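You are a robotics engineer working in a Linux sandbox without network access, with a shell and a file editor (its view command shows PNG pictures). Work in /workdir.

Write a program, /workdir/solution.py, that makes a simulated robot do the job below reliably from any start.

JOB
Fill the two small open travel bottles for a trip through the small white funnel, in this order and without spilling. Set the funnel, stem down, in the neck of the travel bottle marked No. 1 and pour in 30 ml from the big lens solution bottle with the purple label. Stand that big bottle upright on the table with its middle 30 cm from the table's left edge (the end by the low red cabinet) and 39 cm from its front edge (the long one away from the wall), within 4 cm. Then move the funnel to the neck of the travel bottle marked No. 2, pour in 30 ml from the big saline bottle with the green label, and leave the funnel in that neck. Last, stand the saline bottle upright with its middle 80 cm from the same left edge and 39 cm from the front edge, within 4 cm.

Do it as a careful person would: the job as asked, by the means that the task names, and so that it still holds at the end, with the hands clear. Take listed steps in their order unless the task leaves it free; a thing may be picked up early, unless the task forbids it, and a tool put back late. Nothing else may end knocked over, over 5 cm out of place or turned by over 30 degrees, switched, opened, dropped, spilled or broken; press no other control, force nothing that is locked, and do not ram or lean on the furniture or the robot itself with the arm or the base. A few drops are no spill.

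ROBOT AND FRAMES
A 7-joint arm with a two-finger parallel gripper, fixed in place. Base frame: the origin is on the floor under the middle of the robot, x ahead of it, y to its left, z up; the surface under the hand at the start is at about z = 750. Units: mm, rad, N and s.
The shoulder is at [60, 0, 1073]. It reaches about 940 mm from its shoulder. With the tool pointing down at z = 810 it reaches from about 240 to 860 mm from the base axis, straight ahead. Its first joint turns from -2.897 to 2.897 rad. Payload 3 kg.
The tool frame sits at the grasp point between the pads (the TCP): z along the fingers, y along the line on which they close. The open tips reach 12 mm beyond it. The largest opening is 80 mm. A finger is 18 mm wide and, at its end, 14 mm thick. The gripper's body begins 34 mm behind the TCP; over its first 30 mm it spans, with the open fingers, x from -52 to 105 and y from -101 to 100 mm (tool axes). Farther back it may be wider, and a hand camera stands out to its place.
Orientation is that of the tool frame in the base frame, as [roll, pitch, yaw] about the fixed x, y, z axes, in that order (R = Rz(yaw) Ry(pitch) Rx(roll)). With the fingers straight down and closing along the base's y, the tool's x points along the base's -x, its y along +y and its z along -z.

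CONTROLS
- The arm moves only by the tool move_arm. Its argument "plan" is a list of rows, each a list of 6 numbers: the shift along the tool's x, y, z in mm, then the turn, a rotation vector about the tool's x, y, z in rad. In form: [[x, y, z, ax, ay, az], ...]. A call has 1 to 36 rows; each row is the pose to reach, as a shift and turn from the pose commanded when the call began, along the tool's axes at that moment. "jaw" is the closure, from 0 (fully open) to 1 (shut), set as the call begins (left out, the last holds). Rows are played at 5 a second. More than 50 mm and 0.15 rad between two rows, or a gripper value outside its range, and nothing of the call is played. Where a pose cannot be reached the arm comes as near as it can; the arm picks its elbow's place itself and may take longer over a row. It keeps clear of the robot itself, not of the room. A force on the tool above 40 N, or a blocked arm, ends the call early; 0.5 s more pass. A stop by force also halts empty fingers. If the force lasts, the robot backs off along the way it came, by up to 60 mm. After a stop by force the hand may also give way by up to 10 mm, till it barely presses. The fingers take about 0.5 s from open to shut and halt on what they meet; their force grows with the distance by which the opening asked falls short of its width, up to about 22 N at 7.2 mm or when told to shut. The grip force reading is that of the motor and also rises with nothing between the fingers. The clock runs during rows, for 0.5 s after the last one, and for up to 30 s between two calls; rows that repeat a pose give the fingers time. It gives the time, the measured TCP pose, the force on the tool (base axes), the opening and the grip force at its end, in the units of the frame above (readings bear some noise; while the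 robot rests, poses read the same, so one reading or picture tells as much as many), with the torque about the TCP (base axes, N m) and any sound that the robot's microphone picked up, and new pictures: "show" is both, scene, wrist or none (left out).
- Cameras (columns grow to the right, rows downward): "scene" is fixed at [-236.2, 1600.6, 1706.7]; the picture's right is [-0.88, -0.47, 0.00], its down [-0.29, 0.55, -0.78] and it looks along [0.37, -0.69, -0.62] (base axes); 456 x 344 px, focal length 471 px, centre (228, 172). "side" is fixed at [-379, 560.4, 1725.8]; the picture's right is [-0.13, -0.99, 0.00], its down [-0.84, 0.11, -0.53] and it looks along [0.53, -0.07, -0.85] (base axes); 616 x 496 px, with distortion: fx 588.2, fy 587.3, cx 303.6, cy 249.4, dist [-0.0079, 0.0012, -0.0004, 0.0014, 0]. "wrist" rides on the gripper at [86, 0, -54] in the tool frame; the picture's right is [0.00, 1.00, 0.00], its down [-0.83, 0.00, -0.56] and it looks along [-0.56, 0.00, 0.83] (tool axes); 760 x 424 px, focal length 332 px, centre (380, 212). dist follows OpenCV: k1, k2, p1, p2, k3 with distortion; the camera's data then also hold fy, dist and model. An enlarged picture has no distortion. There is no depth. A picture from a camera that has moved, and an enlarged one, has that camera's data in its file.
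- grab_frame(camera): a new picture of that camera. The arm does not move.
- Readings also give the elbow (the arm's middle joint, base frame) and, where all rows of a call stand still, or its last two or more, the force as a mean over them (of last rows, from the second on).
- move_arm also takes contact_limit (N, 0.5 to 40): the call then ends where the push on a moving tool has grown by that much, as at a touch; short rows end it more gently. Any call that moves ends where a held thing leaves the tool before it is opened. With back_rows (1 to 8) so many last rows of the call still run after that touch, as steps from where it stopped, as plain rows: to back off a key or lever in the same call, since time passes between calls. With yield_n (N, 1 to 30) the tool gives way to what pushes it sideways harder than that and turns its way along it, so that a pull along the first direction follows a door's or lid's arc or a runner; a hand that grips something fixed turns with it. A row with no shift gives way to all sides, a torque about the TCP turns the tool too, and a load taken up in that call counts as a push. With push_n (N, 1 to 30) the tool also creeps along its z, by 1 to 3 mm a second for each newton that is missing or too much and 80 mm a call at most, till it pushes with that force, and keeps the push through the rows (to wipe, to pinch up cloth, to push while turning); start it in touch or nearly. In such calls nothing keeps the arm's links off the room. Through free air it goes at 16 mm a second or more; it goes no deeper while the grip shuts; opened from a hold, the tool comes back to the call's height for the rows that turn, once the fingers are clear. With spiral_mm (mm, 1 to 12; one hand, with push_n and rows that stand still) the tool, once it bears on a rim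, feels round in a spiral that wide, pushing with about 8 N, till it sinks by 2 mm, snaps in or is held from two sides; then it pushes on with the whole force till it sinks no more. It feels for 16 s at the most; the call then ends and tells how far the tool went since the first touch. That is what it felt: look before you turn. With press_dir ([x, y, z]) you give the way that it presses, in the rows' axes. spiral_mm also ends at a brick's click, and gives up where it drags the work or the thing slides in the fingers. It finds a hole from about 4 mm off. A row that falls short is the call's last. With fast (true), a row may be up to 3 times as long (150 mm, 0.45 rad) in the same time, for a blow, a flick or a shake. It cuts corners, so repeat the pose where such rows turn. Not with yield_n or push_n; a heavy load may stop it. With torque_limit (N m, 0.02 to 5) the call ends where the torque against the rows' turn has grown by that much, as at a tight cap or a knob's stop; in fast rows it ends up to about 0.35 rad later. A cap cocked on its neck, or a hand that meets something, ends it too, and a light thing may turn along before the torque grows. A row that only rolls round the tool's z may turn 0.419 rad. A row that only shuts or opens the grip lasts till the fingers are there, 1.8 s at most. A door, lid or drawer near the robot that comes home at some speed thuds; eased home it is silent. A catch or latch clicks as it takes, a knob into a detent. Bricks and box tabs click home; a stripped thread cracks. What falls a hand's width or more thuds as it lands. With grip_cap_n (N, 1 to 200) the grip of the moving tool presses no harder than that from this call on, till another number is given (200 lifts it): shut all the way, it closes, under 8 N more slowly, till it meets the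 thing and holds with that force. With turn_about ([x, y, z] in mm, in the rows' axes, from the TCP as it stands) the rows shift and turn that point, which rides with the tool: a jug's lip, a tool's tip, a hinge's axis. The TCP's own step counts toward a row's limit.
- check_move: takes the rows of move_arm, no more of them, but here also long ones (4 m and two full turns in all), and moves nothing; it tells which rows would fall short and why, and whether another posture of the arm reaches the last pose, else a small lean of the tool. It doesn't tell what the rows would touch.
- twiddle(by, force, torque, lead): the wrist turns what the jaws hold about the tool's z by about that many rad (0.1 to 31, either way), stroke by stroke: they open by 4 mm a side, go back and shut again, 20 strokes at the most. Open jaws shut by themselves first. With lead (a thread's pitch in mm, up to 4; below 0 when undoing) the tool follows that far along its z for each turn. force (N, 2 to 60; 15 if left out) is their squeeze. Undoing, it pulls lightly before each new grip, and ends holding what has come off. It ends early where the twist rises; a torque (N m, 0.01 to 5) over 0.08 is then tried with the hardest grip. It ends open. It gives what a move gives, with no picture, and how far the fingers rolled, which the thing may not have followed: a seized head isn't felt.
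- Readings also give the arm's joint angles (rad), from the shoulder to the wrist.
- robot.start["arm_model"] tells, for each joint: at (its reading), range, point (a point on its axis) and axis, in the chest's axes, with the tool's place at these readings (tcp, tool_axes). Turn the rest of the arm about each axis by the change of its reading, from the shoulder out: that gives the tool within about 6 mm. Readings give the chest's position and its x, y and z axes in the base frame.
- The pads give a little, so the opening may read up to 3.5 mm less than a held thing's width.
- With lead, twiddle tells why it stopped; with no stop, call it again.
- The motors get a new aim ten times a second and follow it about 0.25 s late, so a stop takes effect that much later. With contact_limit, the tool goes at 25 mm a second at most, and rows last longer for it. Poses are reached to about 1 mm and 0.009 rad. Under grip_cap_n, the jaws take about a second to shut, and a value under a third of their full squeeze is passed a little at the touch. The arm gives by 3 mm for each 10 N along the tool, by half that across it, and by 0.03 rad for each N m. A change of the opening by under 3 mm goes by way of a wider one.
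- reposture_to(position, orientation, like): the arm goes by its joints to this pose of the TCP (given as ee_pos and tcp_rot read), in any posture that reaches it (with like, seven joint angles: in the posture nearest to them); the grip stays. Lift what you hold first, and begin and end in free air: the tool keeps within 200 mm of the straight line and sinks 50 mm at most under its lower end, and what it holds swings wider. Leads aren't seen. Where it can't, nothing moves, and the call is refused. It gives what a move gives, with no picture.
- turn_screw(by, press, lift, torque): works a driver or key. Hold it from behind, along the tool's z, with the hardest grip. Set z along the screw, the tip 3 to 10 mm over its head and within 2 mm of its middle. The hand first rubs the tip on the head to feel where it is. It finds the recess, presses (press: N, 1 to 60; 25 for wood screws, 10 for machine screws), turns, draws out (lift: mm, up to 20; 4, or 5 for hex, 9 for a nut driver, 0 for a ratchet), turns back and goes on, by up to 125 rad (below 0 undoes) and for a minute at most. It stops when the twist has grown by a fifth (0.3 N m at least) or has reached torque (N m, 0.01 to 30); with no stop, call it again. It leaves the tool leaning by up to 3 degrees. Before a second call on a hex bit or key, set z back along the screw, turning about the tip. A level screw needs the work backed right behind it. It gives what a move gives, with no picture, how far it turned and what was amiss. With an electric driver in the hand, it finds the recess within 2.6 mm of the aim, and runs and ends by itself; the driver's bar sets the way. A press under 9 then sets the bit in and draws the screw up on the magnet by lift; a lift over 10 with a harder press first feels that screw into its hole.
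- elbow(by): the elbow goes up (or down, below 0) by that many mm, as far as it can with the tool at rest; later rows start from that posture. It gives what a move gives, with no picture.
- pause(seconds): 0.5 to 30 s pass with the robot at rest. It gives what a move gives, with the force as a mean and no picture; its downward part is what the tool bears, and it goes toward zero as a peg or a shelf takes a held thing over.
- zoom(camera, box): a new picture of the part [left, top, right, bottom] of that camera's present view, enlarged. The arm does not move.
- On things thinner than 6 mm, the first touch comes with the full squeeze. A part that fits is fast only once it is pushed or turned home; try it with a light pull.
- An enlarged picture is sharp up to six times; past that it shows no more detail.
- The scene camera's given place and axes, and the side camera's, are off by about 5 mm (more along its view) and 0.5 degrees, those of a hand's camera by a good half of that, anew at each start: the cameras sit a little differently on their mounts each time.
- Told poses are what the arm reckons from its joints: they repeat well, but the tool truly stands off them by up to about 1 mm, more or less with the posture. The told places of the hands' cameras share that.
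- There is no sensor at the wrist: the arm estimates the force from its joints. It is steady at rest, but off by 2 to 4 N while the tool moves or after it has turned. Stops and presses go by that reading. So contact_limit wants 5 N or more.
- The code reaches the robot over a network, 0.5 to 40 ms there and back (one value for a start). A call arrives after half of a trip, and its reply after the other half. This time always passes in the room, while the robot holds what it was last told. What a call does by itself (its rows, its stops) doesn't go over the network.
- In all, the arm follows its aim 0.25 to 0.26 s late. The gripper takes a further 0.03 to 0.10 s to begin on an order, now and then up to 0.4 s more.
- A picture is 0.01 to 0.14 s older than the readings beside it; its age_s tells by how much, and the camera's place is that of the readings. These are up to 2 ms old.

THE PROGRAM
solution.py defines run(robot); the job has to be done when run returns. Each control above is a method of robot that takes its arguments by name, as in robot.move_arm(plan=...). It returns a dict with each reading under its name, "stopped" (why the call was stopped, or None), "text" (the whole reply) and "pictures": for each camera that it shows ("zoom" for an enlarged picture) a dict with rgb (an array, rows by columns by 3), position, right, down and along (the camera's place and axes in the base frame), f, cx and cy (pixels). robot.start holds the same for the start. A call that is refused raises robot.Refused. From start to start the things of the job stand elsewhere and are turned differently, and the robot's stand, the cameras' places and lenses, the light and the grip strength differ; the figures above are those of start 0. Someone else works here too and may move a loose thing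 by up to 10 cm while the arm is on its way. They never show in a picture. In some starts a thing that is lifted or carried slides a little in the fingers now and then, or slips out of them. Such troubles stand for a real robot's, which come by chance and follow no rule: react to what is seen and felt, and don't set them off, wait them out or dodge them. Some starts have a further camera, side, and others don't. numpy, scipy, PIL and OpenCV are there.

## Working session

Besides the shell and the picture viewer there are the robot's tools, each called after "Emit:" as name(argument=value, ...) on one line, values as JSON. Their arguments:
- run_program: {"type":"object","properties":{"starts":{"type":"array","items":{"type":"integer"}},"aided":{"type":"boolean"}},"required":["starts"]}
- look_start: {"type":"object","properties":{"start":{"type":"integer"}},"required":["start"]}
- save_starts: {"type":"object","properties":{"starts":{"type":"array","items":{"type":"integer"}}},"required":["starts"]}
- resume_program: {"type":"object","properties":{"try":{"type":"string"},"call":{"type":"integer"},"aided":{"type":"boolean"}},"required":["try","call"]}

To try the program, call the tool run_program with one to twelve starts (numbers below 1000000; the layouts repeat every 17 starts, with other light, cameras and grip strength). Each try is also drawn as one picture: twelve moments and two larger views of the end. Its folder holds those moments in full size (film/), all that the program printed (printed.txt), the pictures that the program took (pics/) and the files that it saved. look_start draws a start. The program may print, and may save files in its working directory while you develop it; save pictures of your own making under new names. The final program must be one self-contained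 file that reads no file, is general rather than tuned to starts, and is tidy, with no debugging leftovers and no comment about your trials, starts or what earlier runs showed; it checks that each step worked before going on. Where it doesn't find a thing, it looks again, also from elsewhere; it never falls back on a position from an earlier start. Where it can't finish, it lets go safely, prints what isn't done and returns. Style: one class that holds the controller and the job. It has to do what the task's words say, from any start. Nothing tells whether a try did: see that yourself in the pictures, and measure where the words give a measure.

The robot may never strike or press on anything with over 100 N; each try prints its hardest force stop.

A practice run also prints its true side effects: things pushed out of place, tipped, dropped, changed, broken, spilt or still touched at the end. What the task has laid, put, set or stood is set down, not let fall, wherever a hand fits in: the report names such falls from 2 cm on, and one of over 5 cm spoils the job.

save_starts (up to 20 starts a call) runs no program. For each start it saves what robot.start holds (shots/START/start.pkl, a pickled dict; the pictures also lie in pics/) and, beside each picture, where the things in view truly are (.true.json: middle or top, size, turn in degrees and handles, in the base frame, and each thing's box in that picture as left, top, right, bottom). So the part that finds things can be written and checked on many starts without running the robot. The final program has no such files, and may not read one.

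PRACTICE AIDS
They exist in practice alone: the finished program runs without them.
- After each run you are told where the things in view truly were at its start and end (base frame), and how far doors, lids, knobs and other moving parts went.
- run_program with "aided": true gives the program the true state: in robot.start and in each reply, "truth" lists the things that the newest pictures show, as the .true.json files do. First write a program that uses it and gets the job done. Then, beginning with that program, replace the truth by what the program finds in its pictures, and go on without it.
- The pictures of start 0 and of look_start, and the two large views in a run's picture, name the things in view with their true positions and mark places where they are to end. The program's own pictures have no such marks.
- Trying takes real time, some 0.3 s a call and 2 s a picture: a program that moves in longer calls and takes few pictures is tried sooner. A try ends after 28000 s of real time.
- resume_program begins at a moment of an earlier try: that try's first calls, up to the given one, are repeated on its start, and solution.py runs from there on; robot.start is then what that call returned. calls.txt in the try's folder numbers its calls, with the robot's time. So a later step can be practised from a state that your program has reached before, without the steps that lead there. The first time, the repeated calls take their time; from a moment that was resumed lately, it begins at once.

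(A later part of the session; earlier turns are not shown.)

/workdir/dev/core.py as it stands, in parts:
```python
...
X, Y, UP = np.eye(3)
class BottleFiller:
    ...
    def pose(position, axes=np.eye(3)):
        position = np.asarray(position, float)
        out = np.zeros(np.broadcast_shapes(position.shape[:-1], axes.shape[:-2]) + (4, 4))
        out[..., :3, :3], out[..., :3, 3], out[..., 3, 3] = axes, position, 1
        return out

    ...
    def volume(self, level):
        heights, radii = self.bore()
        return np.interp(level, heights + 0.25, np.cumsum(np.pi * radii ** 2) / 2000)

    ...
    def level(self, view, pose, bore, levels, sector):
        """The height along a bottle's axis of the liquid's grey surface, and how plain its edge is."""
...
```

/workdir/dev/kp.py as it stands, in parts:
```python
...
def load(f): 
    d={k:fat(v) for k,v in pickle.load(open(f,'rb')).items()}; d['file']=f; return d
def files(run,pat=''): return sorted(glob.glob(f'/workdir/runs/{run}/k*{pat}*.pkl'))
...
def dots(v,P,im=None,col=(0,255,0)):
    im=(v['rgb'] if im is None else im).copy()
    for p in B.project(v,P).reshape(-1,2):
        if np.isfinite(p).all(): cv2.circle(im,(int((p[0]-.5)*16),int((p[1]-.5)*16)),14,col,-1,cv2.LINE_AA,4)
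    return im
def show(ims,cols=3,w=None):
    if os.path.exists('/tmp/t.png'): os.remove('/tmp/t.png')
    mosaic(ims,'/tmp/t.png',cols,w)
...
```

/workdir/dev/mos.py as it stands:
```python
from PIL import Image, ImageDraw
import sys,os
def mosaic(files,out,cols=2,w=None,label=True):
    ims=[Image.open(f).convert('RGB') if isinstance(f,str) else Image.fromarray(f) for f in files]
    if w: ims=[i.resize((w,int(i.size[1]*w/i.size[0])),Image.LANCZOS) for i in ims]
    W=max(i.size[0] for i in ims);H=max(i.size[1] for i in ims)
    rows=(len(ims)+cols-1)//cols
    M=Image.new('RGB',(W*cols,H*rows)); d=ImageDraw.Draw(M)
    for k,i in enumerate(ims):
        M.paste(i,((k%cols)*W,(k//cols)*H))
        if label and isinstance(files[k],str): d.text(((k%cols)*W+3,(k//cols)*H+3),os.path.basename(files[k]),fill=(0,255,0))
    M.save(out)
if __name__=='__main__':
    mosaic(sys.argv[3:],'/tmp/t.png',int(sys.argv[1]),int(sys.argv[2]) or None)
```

```bash
cd /workdir; cat dev/dbg.py; cat dev/res.sh; cat dev/x_stand.py dev/x_feel.py; ls runs/039_start61 | head -80; echo; cat runs/039_start61/printed.txt | head -80
```

```text
import time, pickle, traceback
np.set_printoptions(precision=1, suppress=True, linewidth=200)
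STATE=('table','mount','places','held','in_hand','edges_seen','full','filled','taken_from','opening')
class Spy:
    def __init__(s, robot):
        s._r=robot; s.start=robot.start; s.Refused=robot.Refused; s.truth={}; s.n=0; s.t=0; s.log=open('log.txt','w'); s.last=[]; s.eat(robot.start,'start')
    def say(s,*a):
        print(f'[{s.n} {s.t:.0f}s]',*a,file=s.log); s.log.flush()
    def eat(s,r,name):
        s.t=r.get('time_s',s.t)
        if r.get('stopped'): s.say('STOP',name,r['stopped'],r.get('force'),r.get('finger_gap'))
        if 'pictures' in r and r['pictures'] and r.get('truth'):
            s.last=r['truth']
            for t in r['truth']:
                if 'centre' not in t or 'cap' in t['name'] or 'lid' in t['name']: continue
                k=t['name']+(str(t.get('yaw')) if 0 else '')
                L=s.truth.setdefault(k,[]); c=np.array(t['centre'])
                if not any(np.linalg.norm(c-o)<3 for o in L):
                    L.append(c)
                    if s.n>0 and not s.carrying(k): s.say('  truth',k,c,'yaw',t.get('yaw'),'tilt',t.get('tilt'))
    owner=None
    def carrying(s,k): return s.owner is not None and s.owner.held is not None and k.endswith(s.owner.held)
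    def near(s,name,p):
        L=[t for t in s.last if 'centre' in t and t['name'].startswith(name)]
        return min(L,key=lambda t:np.linalg.norm((t['centre']-p)[:2])) if L else None
    def __getattr__(s,name):
        f=getattr(s._r,name)
        def g(**k):
            try: r=f(**k)
            except s.Refused as e: s.say('REFUSED',name,e,str(k)[:300]); raise
            s.n+=1; s.eat(r,name); return r
        return g
class Dbg(BottleFiller):
    NAMES={'big':('lens sol','saline'),'small':'travel','funnel':'small funnel','near funnel':'small funnel','mouth':'travel','cup':'dosing cup'}; HALF={'cup':21,'near funnel':28,'mouth':-39.5,'big':78.5,'small':40,'funnel':28}
    count=0
    def keep(s,tag,**d):
        s.count+=1
        d.update(truth=s.robot.last,tool=s.tool,table=s.table,places=dict(s.places),in_hand=s.in_hand,held=s.held,n=s.robot.n)
        def slim(v):
            if isinstance(v,dict) and 'rgb' in v: return {k:(cv2.imencode('.png',x)[1] if k=='rgb' else x) for k,x in v.items() if k not in('smooth','blue','wood')}
            return [slim(x) for x in v] if isinstance(v,list) else v
        pickle.dump({k:slim(v) for k,v in d.items()},open(f'k{s.count:03d}_{tag}.pkl','wb'))
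    def fit(s,views,kind,pose,reach,*a,**k):
        out,q=super().fit(views,kind,pose,reach,*a,**k)
        if s.quiet is not None: s.quiet.append(q); return out,q
        c=s.apply(out,s.HALF[kind]*UP); t=s.robot.near(s.NAMES[kind],c)
        s.robot.say('fit',kind,len(views),'q %.2f'%q,'moved',out[:3,3]-pose[:3,3],'tilt %.1f'%np.degrees(np.arccos(min(1,out[2,2]))),'| err',None if t is None else c-t['centre'],t and t.get('tilt'))
        if len(views)==1: s.keep('fit_'+kind.split()[-1],view=views[0],before=pose,after=out,q=q)
        return out,q
    quiet=None
    def see_held(s,*e):
        h=s.in_hand; s.quiet=Q=[]
        try: v=super().see_held(*e)
        finally: s.quiet=None
        kind=s.KINDS[s.held]; out=s.carried(); c=s.apply(out,s.HALF[kind]*UP); t=s.robot.near(s.NAMES[kind],c); H=s.in_hand
        s.robot.say('held',kind,'q',' '.join('%.0f'%(100*q) for q in Q),'grip',H[:3,3],'swing %.1f'%np.degrees(H[2 if kind=='big' else 0,2]),'d %.1f'%s.span(h,H)[0],'tilt %.1f'%np.degrees(np.arccos(min(1,out[2,2]))),'| err',None if t is None else c-t['centre'],t and t.get('tilt'))
        s.keep('fit_'+kind,view=v,before=s.tool@h,after=out,q=max(Q)); return v
    def calibrate(s,views):
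        v=super().calibrate(views); s.robot.say('mount',s.mount[:3],np.degrees(s.mount[3:])*10,'z %.1f'%s.table[2,3]); s.keep('over',views=v); return v
    def fit_edges(s,views):
        ok=super().fit_edges(views); tb=[t for t in s.robot.start.get('truth',[]) if t['name']=='table']
        if tb:
            T=s.pose(tb[0]['top'],s.turn(UP,np.radians(tb[0]['yaw'])))@s.pose((-470,-450,0))
            s.robot.say('edges',ok,[s.apply(np.linalg.inv(T),s.on_table(u,390))-(u,390,0) for u in(300,800)])
        return ok
    def purple_over_green(s,v,p):
        r=super().purple_over_green(v,p); r and s.robot.say('purple %.3f'%r,p); return r
    def one_over_two(s,v,p):
        r=super().one_over_two(v,p); s.robot.say('digit %.2f'%r,p); return r
    def reposture(s,q,splits=3):
        q0=s.q; super().reposture(q,splits)
        if np.abs(s.q-q).max()>.1: s.robot.say('reposture',splits,'dq %.2f'%np.abs(s.q-q).max(),q0,q,s.q)
    def best(s,cost,count,what):
        s.robot.say('best',what,len(cost),'feasible',(cost<100).sum(),'min %.2f'%cost.min(initial=999)); return super().best(cost,count,what)
    def note(s,reply):
        super().note(reply)
        if s.table is not None:
            with open('state.txt','a') as f: print(s.robot.n,repr({k:(v.tolist() if isinstance(v,np.ndarray) else {a:np.asarray(c).tolist() for a,c in v.items()} if isinstance(v,dict) else v) for k,v in vars(s).items() if k in STATE}),file=f)
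    def restore(s,d):
        for k,v in d.items(): setattr(s,k,np.array(v) if isinstance(v,list) else {a:np.array(c) for a,c in v.items()} if isinstance(v,dict) else v)
        return s
    def level(s,*a):
        r=super().level(*a); s.robot.say('level %.2f q %.2f'%r,'-> %.1f'%(s.volume(r[0]) if a[2]>20 else (r[0]-1)*.835)); s.keep('level',view=a[0],pose=a[1],bore=a[2],r=r); return r
    def pour(s,way,volume,amount,offset):
        s.robot.say('pour',np.degrees(way[:2]),way[2],'vol %.1f amount %.1f offset %.2f'%(volume,amount,np.degrees(offset)))
        r=super().pour(way,volume,amount,offset); s.keep('pour',record=r,volume=volume,way=way); s.robot.say('  rec',' '.join('%.1f:%.1f'%(t-r[0][0],np.degrees(a)) for t,a in r[3:8]),'model %.1f'%s.outflow(volume,r,offset)); return r
    def enter_mouth(s,m):
        r=super().enter_mouth(m); s.robot.say('ENTER',r,(s.tool@s.in_hand)[:3,3]-m); return r
    def setback(s,t):
        s.robot.say('SETBACK',traceback.format_exc(limit=-3)); super().setback(t)
    def find_things(s,views):
        if s.places: s.keep('over',views=views)
        r=super().find_things(views); s.robot.say('FOUND',r,{k[:4]+k[-1]:s.apply(np.linalg.inv(s.table),v).round().tolist() for k,v in s.places.items()}); return r
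    def filling(s,small,given):
        r=super().filling(small,given); s.robot.say('FILL %.1f given %.1f'%(r,given)); return r
    def grip(s,gap,force=200):
        super().grip(gap,force); s.robot.say('grip',gap,s.reply['finger_gap'],s.reply['grasp_force'],'at',s.tool[:3,3],s.reply['force'])
def run(robot):
    spy=Spy(robot); t=time.process_time()
    s=spy.owner=Dbg(spy)
    try: s.work(); print('filled',np.array(list(s.filled.values())))
    except Exception: spy.say(traceback.format_exc()); print(traceback.format_exc().splitlines()[-1])
    spy.say('end cpu %.0f'%(time.process_time()-t))
#!/bin/bash
# res.sh RUN CALL script : builds solution.py with the state of that call as S
cd /workdir; cat dev/core.py dev/dbg.py > solution.py
echo "S=$(awk -v n=$2 '$1<=n{l=$0} END{sub(/^[0-9]+ /,"",l); print l}' runs/$1/state.txt | sed 's/np.float64//g')" >> solution.py; cat dev/$3 >> solution.py

class Upto(Dbg):
    def survey(s): raise KeyboardInterrupt
def run(robot):
    spy=Spy(robot); s=spy.owner=Upto(spy).restore(S); s.ROUNDS=4
    try: s.work()
    except KeyboardInterrupt: print('recovered')

def run(robot):
    spy=Spy(robot); s=spy.owner=Dbg(spy).restore(S)
    s.work(); print('filled',np.array(list(s.filled.values())))
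calls.txt
film
film.png
k001_fit_big.pkl
k002_fit_big.pkl
k003_fit_big.pkl
k004_fit_big.pkl
k005_fit_big.pkl
k006_over.pkl
k007_fit_big.pkl
k008_fit_big.pkl
k009_fit_big.pkl
k010_fit_big.pkl
k011_fit_big.pkl
k012_level.pkl
k013_fit_funnel.pkl
k014_fit_funnel.pkl
k015_fit_funnel.pkl
k016_fit_small.pkl
k017_level.pkl
k018_fit_big.pkl
k019_fit_big.pkl
k020_fit_big.pkl
k021_fit_big.pkl
k022_fit_funnel.pkl
k023_fit_funnel.pkl
k024_fit_small.pkl
k025_fit_funnel.pkl
k026_fit_small.pkl
k027_fit_funnel.pkl
k028_fit_funnel.pkl
k029_fit_funnel.pkl
k030_fit_funnel.pkl
k031_fit_funnel.pkl
k032_fit_funnel.pkl
k033_fit_small.pkl
k034_fit_funnel.pkl
k035_fit_big.pkl
k036_fit_big.pkl
k037_fit_big.pkl
k038_fit_big.pkl
k039_fit_big.pkl
k040_level.pkl
k041_fit_funnel.pkl
k042_fit_funnel.pkl
k043_fit_funnel.pkl
k044_fit_small.pkl
k045_level.pkl
k046_fit_big.pkl
k047_fit_big.pkl
k048_fit_big.pkl
k049_fit_big.pkl
k050_fit_big.pkl
k051_over.pkl
k052_fit_big.pkl
k053_fit_big.pkl
k054_fit_big.pkl
k055_fit_big.pkl
k056_fit_big.pkl
k057_level.pkl
k058_fit_funnel.pkl
k059_fit_small.pkl
k060_level.pkl
k061_fit_big.pkl
k062_fit_funnel.pkl
k063_pour.pkl
k064_fit_big.pkl
k065_level.pkl
k066_fit_funnel.pkl
k067_fit_small.pkl
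k068_level.pkl
k069_fit_big.pkl
k070_fit_funnel.pkl
k071_pour.pkl
k072_fit_big.pkl
k073_level.pkl
k074_fit_funnel.pkl
k075_fit_small.pkl
k076_level.pkl
k077_fit_big.pkl

Setback: the saline bottle has slid too far in the fingers
filled [36.8 29.5]
```

```bash
cd /workdir; grep -n "" runs/035_start61/printed.txt | sed -n 1,90p | cut -c1-200; sed -n 125,165p runs/035_start61/calls.txt | cut -c1-220; sed -n 1,60p runs/039_start61/calls.txt | cut -c1-200
```

```text
1:Setback: the funnel is not where it should be
2:Setback: the travel bottle No. 1 is not where it was
3:Setback: the lens solution bottle is not where it was
4:Setback: the arm fell short of a pose
5:Setback: there is no free way to stand the lens solution bottle down
6:Setback: there is no free way to stand the lens solution bottle down
7:Setback: there is no free way to stand the lens solution bottle down
8:Setback: there is no free way to stand the lens solution bottle down
9:Setback: there is no free way to stand the lens solution bottle down
10:Setback: there is no free way to stand the lens solution bottle down
11:Setback: there is no free way to stand the lens solution bottle down
12:Setback: there is no free way to stand the lens solution bottle down
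13:Setback: there is no free way to stand the lens solution bottle down
14:Setback: there is no free way to stand the lens solution bottle down
15:Setback: there is no free way to stand the lens solution bottle down
16:Setback: there is no free way to stand the lens solution bottle down
17:Setback: there is no free way to stand the lens solution bottle down
18:Not done: travel bottle No. 1 has 0 of its 30 ml; the lens solution bottle is not at its place; travel bottle No. 2 has 0 of its 30 ml; the saline bottle is not at its place; the funnel is not in t
19:filled [0. 0.]
125 230.2 s grab_frame
126 233.3 s move_arm
127 233.3 s grab_frame
128 235.5 s move_arm
129 235.5 s grab_frame
130 237.3 s move_arm
131 241.0 s move_arm
132 241.0 s grab_frame
133 244.8 s move_arm
134 246.8 s pause
135 246.8 s grab_frame
136 247.2 s zoom
137 252.1 s move_arm
138 259.5 s move_arm
139 259.5 s grab_frame
140 261.9 s move_arm
141 263.4 s move_arm
142 269.3 s move_arm
143 271.9 s move_arm
144 278.2 s move_arm
145 283.1 s move_arm
146 284.6 s pause
147 284.6 s grab_frame
148 286.6 s pause
149 286.6 s grab_frame
150 288.5 s pause
151 288.5 s grab_frame
152 290.4 s pause
153 290.4 s grab_frame
154 292.3 s pause
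155 292.3 s grab_frame
156 294.2 s pause
157 294.2 s grab_frame
158 296.1 s pause
159 296.1 s grab_frame
160 298.0 s pause
161 298.0 s grab_frame
162 299.9 s pause
163 299.9 s grab_frame
164 301.8 s pause
165 301.8 s grab_frame
1 0.1 s grab_frame
2 2.6 s move_arm
3 2.6 s grab_frame
4 6.9 s reposture_to
5 8.0 s move_arm
6 8.0 s grab_frame
7 12.6 s move_arm
8 12.6 s grab_frame
9 16.0 s move_arm
10 16.0 s grab_frame
11 19.6 s move_arm
12 19.6 s grab_frame
13 23.4 s move_arm
14 23.4 s grab_frame
15 33.5 s move_arm
16 33.5 s zoom
17 33.5 s zoom
18 37.7 s move_arm
19 37.7 s zoom
20 44.7 s move_arm
21 44.8 s zoom
22 46.0 s move_arm
23 52.1 s reposture_to
24 53.2 s move_arm
25 53.3 s zoom
26 53.3 s zoom
27 56.2 s move_arm
28 56.2 s zoom
29 57.8 s pause
30 59.3 s move_arm
31 62.6 s move_arm
32 63.8 s move_arm
33 68.7 s reposture_to
34 69.9 s move_arm
35 69.9 s grab_frame
36 73.2 s move_arm
37 73.2 s grab_frame
38 77.8 s move_arm
39 77.8 s grab_frame
40 81.2 s move_arm
41 81.2 s grab_frame
42 84.5 s move_arm
43 84.5 s grab_frame
44 88.3 s move_arm
45 88.3 s grab_frame
46 92.5 s move_arm
47 92.5 s zoom
48 94.3 s move_arm
49 94.3 s zoom
50 95.9 s move_arm
51 99.4 s move_arm
52 101.0 s move_arm
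53 103.7 s move_arm
54 103.7 s zoom
55 105.7 s move_arm
56 109.6 s move_arm
57 110.7 s move_arm
58 110.8 s zoom
59 112.3 s pause
60 112.3 s zoom
```

```bash
cd /workdir; cat dev/kp.py; grep -n -E "pour|level|FILL|rec |SETBACK|Runtime" runs/035_start61/log.txt | head -20 | cut -c1-200; echo; sed -n 1,60p runs/039_start61/log.txt | cut -c1-200; sed -n 143,200p runs/039_start61/calls.txt; ls runs/039_start61/film runs/036_start61 runs/038_start61
```

```text
import pickle,glob,cv2,numpy as np,sys,os
from core import *
from mos import mosaic
np.set_printoptions(precision=2,suppress=True,linewidth=200)
class R:
    def grab_frame(s,camera): return s.start
_r=R(); _r.start=pickle.load(open('/workdir/shots/0/start.pkl','rb')); B=BottleFiller(_r)
def fat(v):
    if isinstance(v,dict) and 'rgb' in v: return B.develop(dict(v,rgb=cv2.imdecode(v['rgb'],1)))
    return [fat(x) for x in v] if isinstance(v,list) else v
def load(f): 
    d={k:fat(v) for k,v in pickle.load(open(f,'rb')).items()}; d['file']=f; return d
def files(run,pat=''): return sorted(glob.glob(f'/workdir/runs/{run}/k*{pat}*.pkl'))
def draw(v,kind,pose,im=None,col=(0,255,0)):
    im=(v['rgb'] if im is None else im).copy()
    for p in B.project(v,B.outline(v,kind,pose)[0][::2]): cv2.circle(im,(int((p[0]-.5)*16),int((p[1]-.5)*16)),14,col,-1,cv2.LINE_AA,4)
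    return im
def dots(v,P,im=None,col=(0,255,0)):
    im=(v['rgb'] if im is None else im).copy()
    for p in B.project(v,P).reshape(-1,2):
        if np.isfinite(p).all(): cv2.circle(im,(int((p[0]-.5)*16),int((p[1]-.5)*16)),14,col,-1,cv2.LINE_AA,4)
    return im
def show(ims,cols=3,w=None):
    if os.path.exists('/tmp/t.png'): os.remove('/tmp/t.png')
    mosaic(ims,'/tmp/t.png',cols,w)
def unroll(view,pose,radius,low,high,dl=.1,amax=70,da=1,key='smooth'):
    levels, angles = np.arange(high,low,-dl), np.radians(np.arange(-amax,amax+.01,da)); axis = pose[:3, 2]
    aside = B.unit(np.cross(axis, pose[:3, 3] - view["position"]))
    ring = radius * (np.cos(angles)[:, None] * np.cross(aside, axis) + np.sin(angles)[:, None] * aside)
    points = pose[:3, 3] + ring + (levels[:, None, None] - ring[:, 2:] / axis[2]) * axis
    return np.nan_to_num(B.lookup(view[key], B.project(view, points)))
30:[28 56s] SETBACK Traceback (most recent call last):
38:    raise RuntimeError("the funnel is not where it should be")
39:RuntimeError: the funnel is not where it should be
57:[58 111s] SETBACK Traceback (most recent call last):
65:    raise RuntimeError(f"the {name} is not where it was")
66:RuntimeError: the travel bottle No. 1 is not where it was
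94:[103 185s] best pour from the lens solution bottle 305 feasible 305 min 0.02
95:[103 185s] best pour from the lens solution bottle 305 feasible 275 min 0.16
99:[105 193s] SETBACK Traceback (most recent call last):
107:    raise RuntimeError(f"the {name} is not where it was")
108:RuntimeError: the lens solution bottle is not where it was
119:[123 223s] best pour from the lens solution bottle 306 feasible 306 min 0.04
120:[123 223s] best pour from the lens solution bottle 306 feasible 276 min 0.09
127:[132 241s] best pour from the lens solution bottle 51 feasible 51 min 0.04
128:[132 241s] best pour from the lens solution bottle 51 feasible 45 min 0.14
130:[135 247s] level 86.47 q 0.83 -> 289.5
135:[136 247s] level 0.33 q 0.19 -> -0.6
136:[136 247s] FILL 0.0 given 0.0
137:[136 247s] pour [15. 45.] 1.0 vol 289.5 amount 16.3 offset 1.55
140:[144 278s]   rec 2.1:77.6 3.1:81.1 3.4:81.1 8.4:81.1 9.0:76.7 model 15.9

[1 283s]   truth small funnel [189. 627. 833.] yaw 0.0 tilt 0
[1 283s]   truth travel bottle [189. 627. 790.] yaw 60.0 tilt 0
[1 283s]   truth lens solution bottle [-112.  763.  962.] yaw -50.0 tilt 9
[1 283s]   truth travel bottle [295. 507. 790.] yaw 78.0 tilt 0
[1 283s]   truth saline bottle [337. 404. 828.] yaw 99.0 tilt 0
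[3 285s] held big q 79 79 79 79 75 59 35 54 grip [-88.5   0.3   3.7] swing 0.4 d 2.5 tilt 9.4 | err [-1.2 -0.5  1.9] 9
[4 288s] best stand the lens solution bottle down 480 feasible 35 min 46.84
[6 291s] held big q 71 71 65 71 63 55 22 40 grip [-88.7   0.4   3.8] swing 0.3 d 0.2 tilt 0.1 | err [-1.1 -0.4  1.4] 0
[8 294s] held big q 75 75 75 75 60 58 26 41 grip [-88.3   0.3   2.7] swing 0.9 d 1.2 tilt 0.7 | err [-1.5 -0.8  1.3] 0
[9 298s] STOP move_arm stopped in row 15: the force on the tool changed by as much as was asked; the commanded pose now lies on the row's line, as far along as the tool got [-0.1, -0.4, 0.2] 66.6
[10 298s] held big q 75 75 74 74 73 59 37 42 grip [-88.3   0.4   3.7] swing 0.4 d 1.0 tilt 0.3 | err [-1.1  0.2  1.3] 1
[11 300s] grip 0 67.0 5.9 at [  5.4 785.9 839.9] [0.2, -0.5, 0.4]
[12 301s] grip 71.0 70.9 0.0 at [  5.4 785.9 839.8] [0.0, -0.7, -1.0]
[13 303s] grip 80 79.9 0.1 at [  5.4 785.9 839.8] [-0.2, -0.7, -1.0]
[16 308s]   truth lens solution bottle [ 10. 791. 828.] yaw -31.0 tilt 0
[16 308s] fit big 1 q 0.58 moved [0.9 3.1 0. ] tilt 0.0 | err [-0.2 -0.2  1.2] 0
[17 310s] grip 80 79.9 0.0 at [-68.  732.4 928.6] [1.0, -1.4, -1.6]
[25 322s]   truth dosing cup [184. 467. 771.] yaw -45.0 tilt 0
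[31 334s]   truth microfibre cloth [697. 283. 753.] yaw None tilt None
[33 337s] fit big 6 q 0.61 moved [ 1.  -1.7  0. ] tilt 0.0 | err [-1.6 -0.8  1.2] 0
[33 337s] fit big 6 q 0.59 moved [-0.4  2.4  0. ] tilt 0.0 | err [-1.6  0.2  1.2] 0
[33 337s] fit funnel 6 q 0.74 moved [1.9 1.5 0. ] tilt 0.0 | err [-1.4 -0.3  2.7] 0
[33 337s] fit small 6 q 0.34 moved [-0.4 -0.3  0. ] tilt 0.0 | err [-1.7 -0.7  0.7] 0
[33 337s] fit small 6 q 0.57 moved [ 0.3 -0.   0. ] tilt 0.0 | err [-1.4 -0.6  0.7] 0
[33 337s] fit cup 6 q 0.44 moved [-0.1  0.3  0. ] tilt 0.0 | err [-1.1 -0.6  0.7] 0
[33 337s] FOUND True {'cupp': [550.0, 146.0, 0.0], 'salie': [702.0, 209.0, 0.0], 'trav1': [440.0, 262.0, 0.0], 'trav2': [600.0, 252.0, 0.0], 'funnl': [440.0, 262.0, 57.0], 'lense': [198.0, 251.0, 0.0]
[33 337s] best grasp the lens solution bottle 71 feasible 34 min 0.41
[33 337s] best pour from the lens solution bottle 306 feasible 306 min 0.04
[33 337s] best pour from the lens solution bottle 306 feasible 275 min 0.09
[33 337s] best stand the lens solution bottle at its place 684 feasible 115 min 1.44
[35 345s] fit big 1 q 0.57 moved [1.1 0.9 0. ] tilt 0.0 | err [-0.5  0.1  1.2] 0
[37 348s] fit big 1 q 0.51 moved [-0.4 -0.5  0. ] tilt 0.0 | err [-0.9 -0.4  1.2] 0
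[39 350s] fit big 1 q 0.61 moved [ 0.1 -0.   0. ] tilt 0.0 | err [-0.8 -0.4  1.2] 0
[40 352s] grip 0 65.5 38.2 at [  5.8 786.6 838.4] [0.4, -0.9, -0.7]
[42 356s] held big q 57 43 45 46 46 42 43 39 grip [-87.6   0.1   6. ] swing -0.1 d 0.8 tilt 0.2 | err [-0.5 -0.9  1.4] 0
[42 356s] best pour from the lens solution bottle 52 feasible 52 min 0.03
[42 356s] best pour from the lens solution bottle 52 feasible 45 min 0.07
[45 361s] held big q 77 77 77 77 61 77 40 48 grip [-87.4   0.4   5.4] swing 0.4 d 0.7 tilt 10.2 | err [-0.7 -0.5  1.7] 10
[45 361s] level 75.52 q 0.79 -> 252.7
[45 361s] fit funnel 1 q 0.74 moved [-2.5  1.   0. ] tilt 0.0 | err [-3.9  0.7  2.7] 0
[45 361s] fit funnel 1 q 0.74 moved [-2.5  1.   0. ] tilt 0.0 | err [-3.9  0.7  2.7] 0
[45 361s] fit funnel 1 q 0.74 moved [0. 0. 0.] tilt 0.0 | err [-3.9  0.7  2.7] 0
[46 361s] fit small 1 q 0.51 moved [0.8 0.6 0. ] tilt 0.0 | err [-1.  -0.1  0.7] 0
[46 361s] level 42.07 q 0.07 -> 34.3
[46 361s] FILL 36.8 given 36.8
[46 361s] best stand the lens solution bottle down 120 feasible 20 min 1.26
[48 366s]   truth artificial flower pot [ 304. 1144.  848.] yaw -45.0 tilt 0
[48 366s] held big q 64 64 64 64 51 49 21 37 grip [-87.7   0.3   5.4] swing 0.4 d 0.2 tilt 0.1 | err [-0.7  0.   1.5] 0
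[50 369s] held big q 72 72 71 72 56 71 33 38 grip [-87.6   0.2   5.1] swing 0.5 d 0.4 tilt 0.4 | err [-1.1 -0.3  2.1] 0
[51 373s] STOP move_arm stopped in row 15: the force on the tool changed by as much as was asked; the commanded pose now lies on the row's line, as far along as the tool got [1.2, -0.6, 0.2] 65.2
[52 373s] held big q 71 71 71 71 55 71 29 40 grip [-87.5   0.2   5.2] swing 0.5 d 0.2 tilt 0.1 | err [-1.1  0.4  1.2] 0
[53 375s] grip 0 65.5 4.8 at [173.8 812.9 838.4] [1.2, -0.4, 0.2]
[54 376s] grip 69.5 69.5 0.1 at [173.8 812.9 838.3] [0.7, -1.1, 0.3]
[55 378s] grip 80 79.6 0.1 at [173.8 812.9 838.3] [0.5, -1.1, 0.4]
[58 383s] fit big 1 q 0.57 moved [1.3 0.8 0. ] tilt 0.0 | err [-0.2  0.9  1.2] 0
[58 383s] best take the funnel 183 feasible 180 min 0.39
[60 389s] fit near funnel 1 q 0.82 moved [ 0.5  0.1 -1.5] tilt 0.3 | err [-1.  -0.1  1.2] 0
[62 390s] fit near funnel 1 q 0.76 moved [ 0.3 -0.  -0.2] tilt 0.3 | err [-0.8  0.2  1. ] 0
[64 396s] grip 0 49.7 7.3 at [187.9 628.2 858.6] [1.1, -0.9, 3.7]
[65 397s] grip 0 47.2 37.6 at [187.8 628.2 858.5] [1.1, -0.4, 3.5]
143 271.9 s move_arm
144 278.2 s move_arm
145 283.1 s move_arm
146 283.1 s grab_frame
147 284.6 s pause
148 284.6 s grab_frame
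149 287.6 s move_arm
150 291.3 s move_arm
151 291.3 s grab_frame
152 294.1 s move_arm
153 294.1 s grab_frame
154 297.9 s move_arm
155 297.9 s grab_frame
156 299.7 s move_arm
157 301.4 s move_arm
158 303.3 s move_arm
159 305.7 s move_arm
160 308.2 s move_arm
161 308.2 s grab_frame
162 309.8 s move_arm
163 312.5 s move_arm
164 313.7 s move_arm
165 317.2 s reposture_to
166 318.4 s move_arm
167 318.4 s grab_frame
168 320.9 s reposture_to
169 322.0 s move_arm
170 322.0 s grab_frame
171 326.6 s move_arm
172 326.6 s grab_frame
173 329.9 s move_arm
174 329.9 s grab_frame
175 333.5 s move_arm
176 333.5 s grab_frame
177 337.3 s move_arm
178 337.3 s grab_frame
179 344.7 s move_arm
180 344.7 s grab_frame
181 347.9 s move_arm
182 347.9 s grab_frame
183 350.1 s move_arm
184 350.1 s grab_frame
185 351.8 s move_arm
186 355.6 s move_arm
187 355.6 s grab_frame
188 359.3 s move_arm
189 361.4 s pause
190 361.4 s grab_frame
191 361.7 s zoom
192 366.2 s move_arm
193 366.2 s grab_frame
194 369.0 s move_arm
195 369.0 s grab_frame
196 372.8 s move_arm
197 372.8 s grab_frame
198 374.6 s move_arm
199 376.1 s move_arm
200 378.0 s move_arm
runs/036_start61:
calls.txt
film
film.png
k001_fit_big.pkl
k002_fit_big.pkl
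k003_fit_big.pkl
k004_fit_big.pkl
k005_fit_big.pkl
k006_fit_big.pkl
k007_fit_big.pkl
log.txt
pics
printed.txt
solution.py
state.txt

runs/038_start61:
calls.txt
dump.pkl
film
film.png
log.txt
pics
printed.txt
solution.py

runs/039_start61/film:
00_278s.png
01_310s.png
02_327s.png
03_366s.png
04_389s.png
05_440s.png
06_464s.png
07_516s.png
08_547s.png
09_613s.png
10_646s.png
11_710s.png
```

```bash
cd /workdir; dev/py <<'E'
from kp import *
ims=[]
for run,fs in (('035_start61',[f for f in files('035_start61','fit_big') if 130<load(f)['n']<170][:6]),('036_start61',files('036_start61','fit_big')[:3]),('039_start61',files('039_start61','fit_big')[:11])):
    for f in fs:
        d=load(f); B.table=d['table']
        r=B.level(d['view'],d['after'],B.BIG_BORE,np.arange(55,115,.05),1.0)
        print(run,f[-20:],d['n'],'level %.2f q %.2f vol %.1f'%(*r,B.volume(r[0])),'tilt %.1f'%np.degrees(np.arccos(min(1,d['after'][2,2]))))
a=[f for f in files('035_start61','fit_big') if load(f)['n']==147][0]
ims=[load(a)['view']['rgb'],load(files('039_start61','fit_big')[0])['view']['rgb'],load(files('039_start61','level')[0])['view']['rgb'],load(files('039_start61','level')[1])['view']['rgb']]
show(ims,2,760)
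E
```

```text
035_start61 t61/k030_fit_big.pkl 132 level 86.97 q 0.86 vol 291.2 tilt 0.6
035_start61 t61/k031_fit_big.pkl 135 level 86.47 q 0.83 vol 289.5 tilt 9.7
035_start61 t61/k038_fit_big.pkl 139 level 86.46 q 0.23 vol 289.4 tilt 70.5
035_start61 t61/k041_fit_big.pkl 147 level 79.97 q 0.87 vol 267.7 tilt 9.5
035_start61 t61/k042_fit_big.pkl 149 level 80.06 q 0.87 vol 268.0 tilt 9.4
035_start61 t61/k043_fit_big.pkl 151 level 79.90 q 0.88 vol 267.4 tilt 9.4
036_start61 t61/k001_fit_big.pkl 3 level 80.10 q 0.87 vol 268.1 tilt 9.4
036_start61 t61/k002_fit_big.pkl 9 level 80.33 q 0.88 vol 268.9 tilt 9.5
036_start61 t61/k003_fit_big.pkl 14 level 79.94 q 0.89 vol 267.5 tilt 9.2
039_start61 t61/k001_fit_big.pkl 3 level 75.52 q 0.79 vol 252.7 tilt 9.4
039_start61 t61/k002_fit_big.pkl 6 level 75.80 q 0.72 vol 253.6 tilt 0.1
039_start61 t61/k003_fit_big.pkl 8 level 75.34 q 0.77 vol 252.1 tilt 0.7
039_start61 t61/k004_fit_big.pkl 10 level 75.37 q 0.79 vol 252.2 tilt 0.3
039_start61 t61/k005_fit_big.pkl 16 level 75.47 q 0.48 vol 252.5 tilt 0.0
039_start61 t61/k007_fit_big.pkl 35 level 75.86 q 0.48 vol 253.8 tilt 0.0
039_start61 t61/k008_fit_big.pkl 37 level 77.42 q 0.59 vol 259.1 tilt 0.0
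039_start61 t61/k009_fit_big.pkl 39 level 76.06 q 0.79 vol 254.5 tilt 0.0
039_start61 t61/k010_fit_big.pkl 42 level 75.74 q 0.72 vol 253.5 tilt 0.2
039_start61 t61/k011_fit_big.pkl 45 level 75.52 q 0.79 vol 252.7 tilt 10.2
039_start61 t61/k018_fit_big.pkl 48 level 75.97 q 0.64 vol 254.2 tilt 0.1
```

```bash
cd /workdir; for r in 035 036 038 039; do echo $r; sed -n 136,148p runs/${r}_start61/calls.txt | tr '\n' ';'; echo; done; ls -la --time-style=full-iso runs/03[5689]_start61/solution.py; ls runs/038_start61/pics; cat runs/038_start61/log.txt | cut -c1-200; ls runs/039_start61/pics | head -5; ls runs/036_start61/pics | head -5
```

```text
035
136 247.2 s zoom;137 252.1 s move_arm;138 259.5 s move_arm;139 259.5 s grab_frame;140 261.9 s move_arm;141 263.4 s move_arm;142 269.3 s move_arm;143 271.9 s move_arm;144 278.2 s move_arm;145 283.1 s move_arm;146 284.6 s pause;147 284.6 s grab_frame;148 286.6 s pause;
036
136 247.2 s zoom;137 252.1 s move_arm;138 259.5 s move_arm;139 259.5 s grab_frame;140 261.9 s move_arm;141 263.4 s move_arm;142 269.3 s move_arm;143 271.9 s move_arm;144 278.2 s move_arm;145 283.1 s move_arm;146 283.1 s grab_frame;147 284.7 s pause;148 284.7 s grab_frame;
038
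136 247.2 s zoom;137 252.1 s move_arm;138 259.5 s move_arm;139 259.5 s grab_frame;140 261.9 s move_arm;141 263.4 s move_arm;142 269.3 s move_arm;143 271.9 s move_arm;144 278.2 s move_arm;145 283.1 s move_arm;146 283.1 s grab_frame;
039
136 247.2 s zoom;137 252.1 s move_arm;138 259.5 s move_arm;139 259.5 s grab_frame;140 261.9 s move_arm;141 263.4 s move_arm;142 269.3 s move_arm;143 271.9 s move_arm;144 278.2 s move_arm;145 283.1 s move_arm;146 283.1 s grab_frame;147 284.6 s pause;148 284.6 s grab_frame;
-rw-r--r-- 1 agent agent 84599 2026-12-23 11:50:07.467388563 +0000 runs/035_start61/solution.py
-rw-r--r-- 1 agent agent 85589 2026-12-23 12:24:57.471028346 +0000 runs/036_start61/solution.py
-rw-r--r-- 1 agent agent 85633 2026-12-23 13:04:34.287179303 +0000 runs/038_start61/solution.py
-rw-r--r-- 1 agent agent 85973 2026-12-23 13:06:33.836006494 +0000 runs/039_start61/solution.py
177_wrist.json
177_wrist.png
[1 283s]   truth small funnel [189. 627. 833.] yaw 0.0 tilt 0
[1 283s]   truth travel bottle [189. 627. 790.] yaw 60.0 tilt 0
[1 283s]   truth lens solution bottle [-112.  763.  962.] yaw -50.0 tilt 9
[1 283s]   truth travel bottle [295. 507. 790.] yaw 78.0 tilt 0
[1 283s]   truth saline bottle [337. 404. 828.] yaw 99.0 tilt 0
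177_wrist.json
177_wrist.png
179_wrist.json
179_wrist.png
182_wrist.json
176_wrist.json
176_wrist.png
178_wrist.json
178_wrist.png
185_wrist.json
```

View /tmp/t.png

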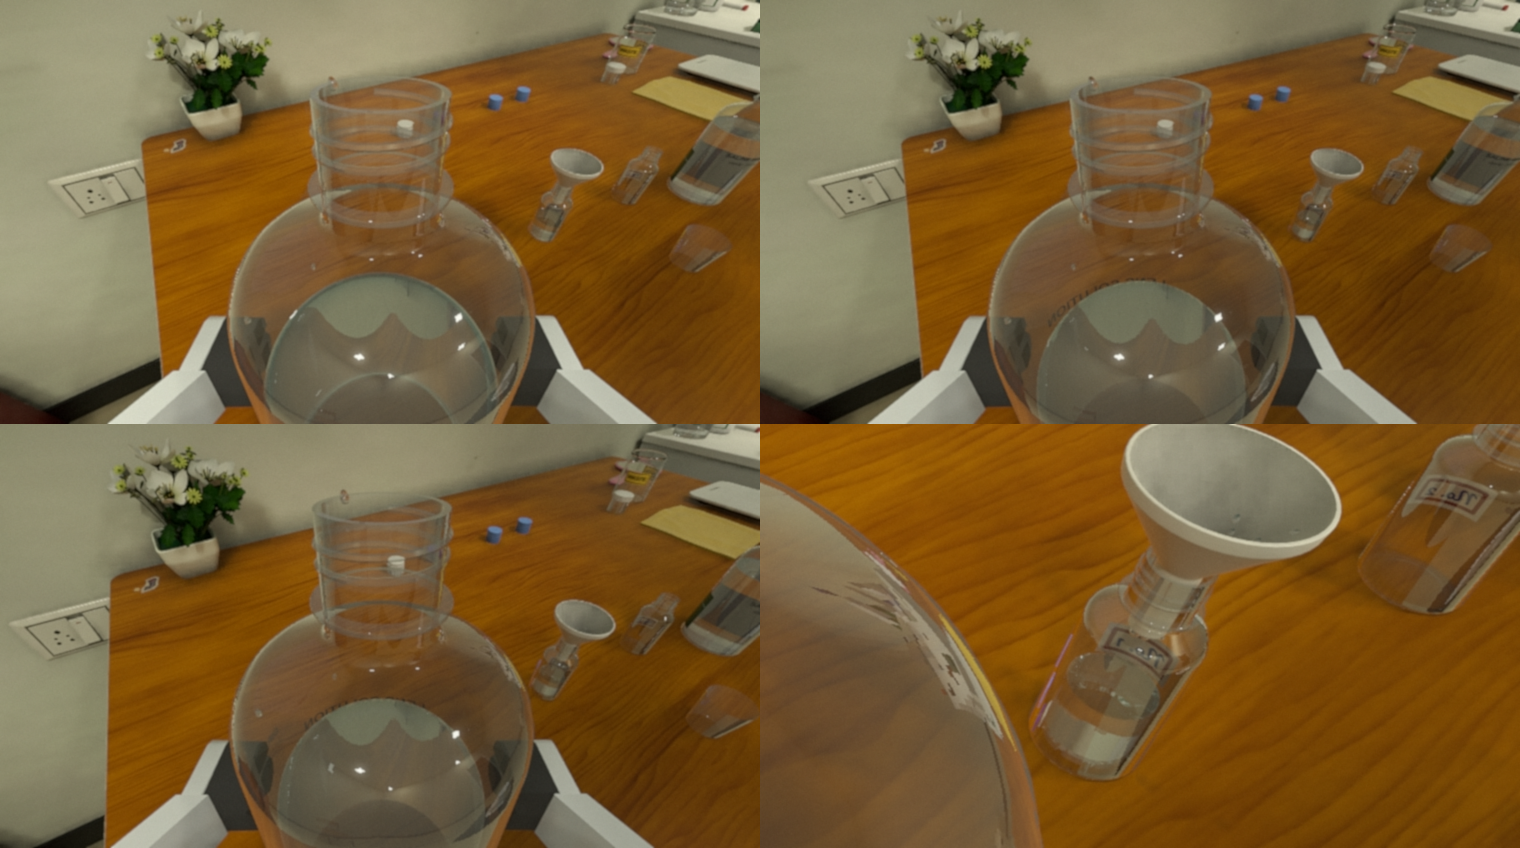

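```bash
cd /workdir; dev/py <<'E'
from kp import *
d=load(files('039_start61','level')[1]); v=d['view']; pose=d['pose']
for lo in range(8,48,4):
    r=B.level(v,pose,B.SMALL_BORE,np.arange(lo,lo+4,.1),np.pi); print(lo,'%.1f q %.2f -> %.1f ml'%(*r,(r[0]-1)*.835))
r=B.level(v,pose,B.SMALL_BORE,np.arange(8,48,.1),np.pi); print(r)
a=np.linspace(0,2*np.pi,60)
im=dots(v,pose[:3,3]+r[0]*UP+16.3*np.c_[np.cos(a),np.sin(a),0*a])
im=dots(v,pose[:3,3]+45*UP+16.3*np.c_[np.cos(a),np.sin(a),0*a],im,(255,0,0))
c=lambda im:cv2.resize(im[100:380,220:500],None,fx=2.6,fy=2.6,interpolation=cv2.INTER_CUBIC)
o=[load(f) for f in files('035_start61','fit_big')]; o=[x for x in o if x['n']==147][0]['view']['rgb']
n=load(files('039_start61','fit_big')[0])['view']['rgb']
c2=lambda im:cv2.resize(im[140:252,500:612],None,fx=6.5,fy=6.5,interpolation=cv2.INTER_CUBIC)
show([c(v['rgb']),c(im),c2(o),c2(n)],2,728)
E
cat runs/039_start61/pics/177_wrist.json | head -c 600
```

```text
8 9.3 q 0.25 -> 6.9 ml
12 12.8 q 0.19 -> 9.8 ml
16 16.8 q 0.18 -> 13.2 ml
20 20.6 q 0.15 -> 16.4 ml
24 26.0 q 0.13 -> 20.9 ml
28 30.9 q 0.16 -> 25.0 ml
32 34.3 q 0.19 -> 27.8 ml
36 38.0 q 0.17 -> 30.9 ml
40 41.7 q 0.07 -> 34.0 ml
44 44.7 q 0.07 -> 36.5 ml
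(np.float64(9.286606630120081), np.float32(0.24651757))
{"position": [-154.9, 751.3, 1066.4], "right": [0.2699, -0.9629, 0.0048], "down": [-0.6598, -0.1887, -0.7274], "along": [0.7012, 0.1932, -0.6863], "f": 331.6, "cx": 380.0, "cy": 212.0, "age_s": 0.034}
```

View /tmp/t.png

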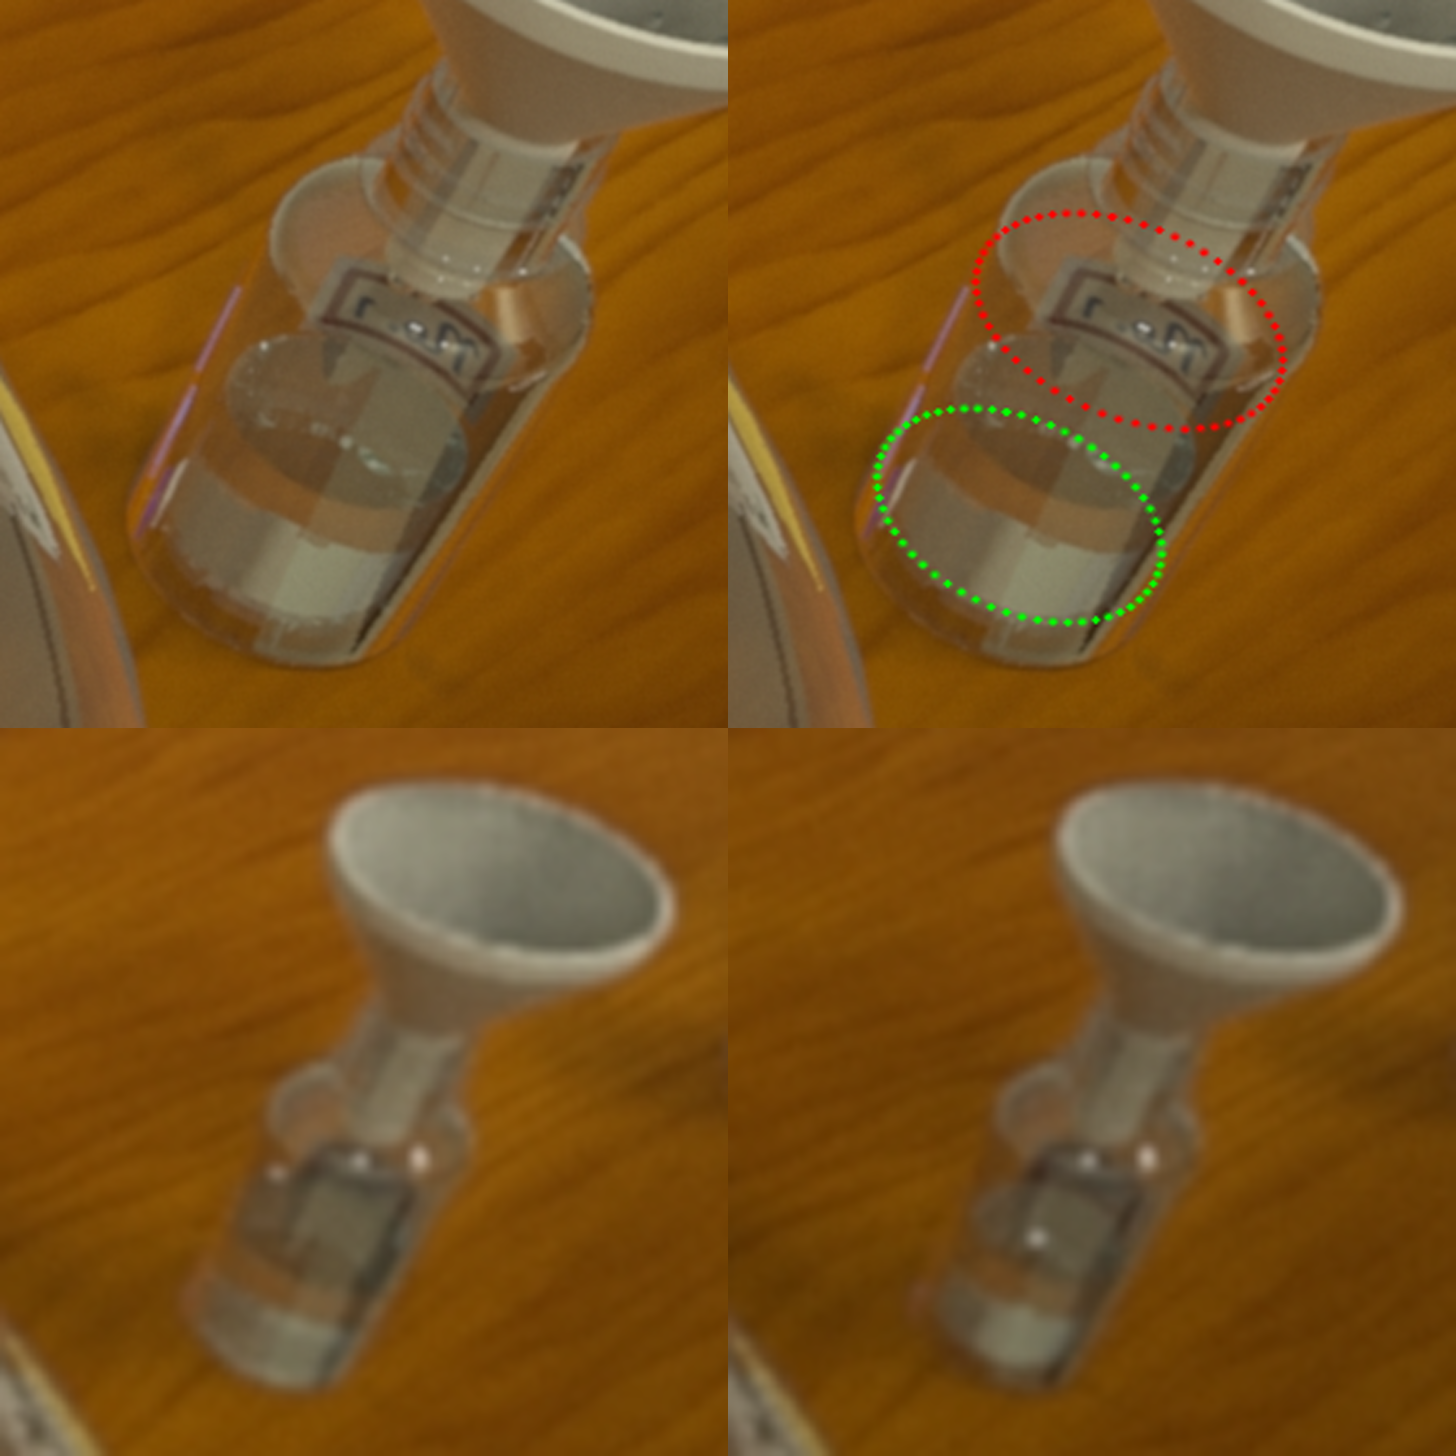

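```bash
cd /workdir; grep -E "level|FILL|\] pour" runs/039_start61/log.txt | cut -c1-160; echo; grep -E "level|FILL|\] pour" runs/037_start62/log.txt | cut -c1-160 | head -30; ls -la --time-style=full-iso runs/037_start62/solution.py; dev/py <<'E'
from kp import *
F=files('039_start61','level')
ims=[load(f)['view']['rgb'] for f in F]
print([f[-16:] for f in F])
show(ims[2:6]+ims[-4:],2,760)
E
```

```text
[45 361s] level 75.52 q 0.79 -> 252.7
[46 361s] level 42.07 q 0.07 -> 34.3
[46 361s] FILL 36.8 given 36.8
[107 457s] level 104.04 q 0.56 -> 348.5
[108 457s] level -1.89 q 0.13 -> -2.4
[108 457s] FILL 0.0 given 0.0
[150 536s] level 103.83 q 0.59 -> 347.8
[151 536s] level 0.84 q 0.16 -> -0.1
[151 536s] FILL 0.0 given 0.0
[151 536s] pour [120.  60.] -1.0 vol 347.8 amount 16.3 offset 1.55
[162 571s] level 97.52 q 0.78 -> 326.6
[163 571s] level 25.65 q 0.48 -> 20.6
[163 571s] FILL 20.9 given 21.2
[163 571s] pour [120.  60.] -1.0 vol 326.6 amount 5.4 offset 1.12
[174 602s] level 96.78 q 0.79 -> 324.1
[175 602s] level 29.48 q 0.41 -> 23.8
[175 602s] FILL 23.7 given 23.7
[175 602s] pour [120.  60.] -1.0 vol 324.1 amount 4.0 offset 1.38
[186 632s] level 95.41 q 0.79 -> 319.5
[187 632s] level 34.05 q 0.56 -> 27.6
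[187 632s] FILL 27.9 given 28.3
[187 632s] pour [120.  60.] -1.0 vol 319.5 amount 1.8 offset 1.38
[198 662s] level 95.10 q 0.74 -> 318.5
[199 662s] level 36.57 q 0.43 -> 29.7
[199 662s] FILL 29.5 given 29.3

-rw-r--r-- 1 agent agent 85662 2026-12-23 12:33:28.938444751 +0000 runs/037_start62/solution.py
['1/k012_level.pkl', '1/k017_level.pkl', '1/k040_level.pkl', '1/k045_level.pkl', '1/k057_level.pkl', '1/k060_level.pkl', '1/k065_level.pkl', '1/k068_level.pkl', '1/k073_level.pkl', '1/k076_level.pkl', '1/k081_level.pkl', '1/k086_level.pkl', '1/k091_level.pkl', '1/k096_level.pkl']
```

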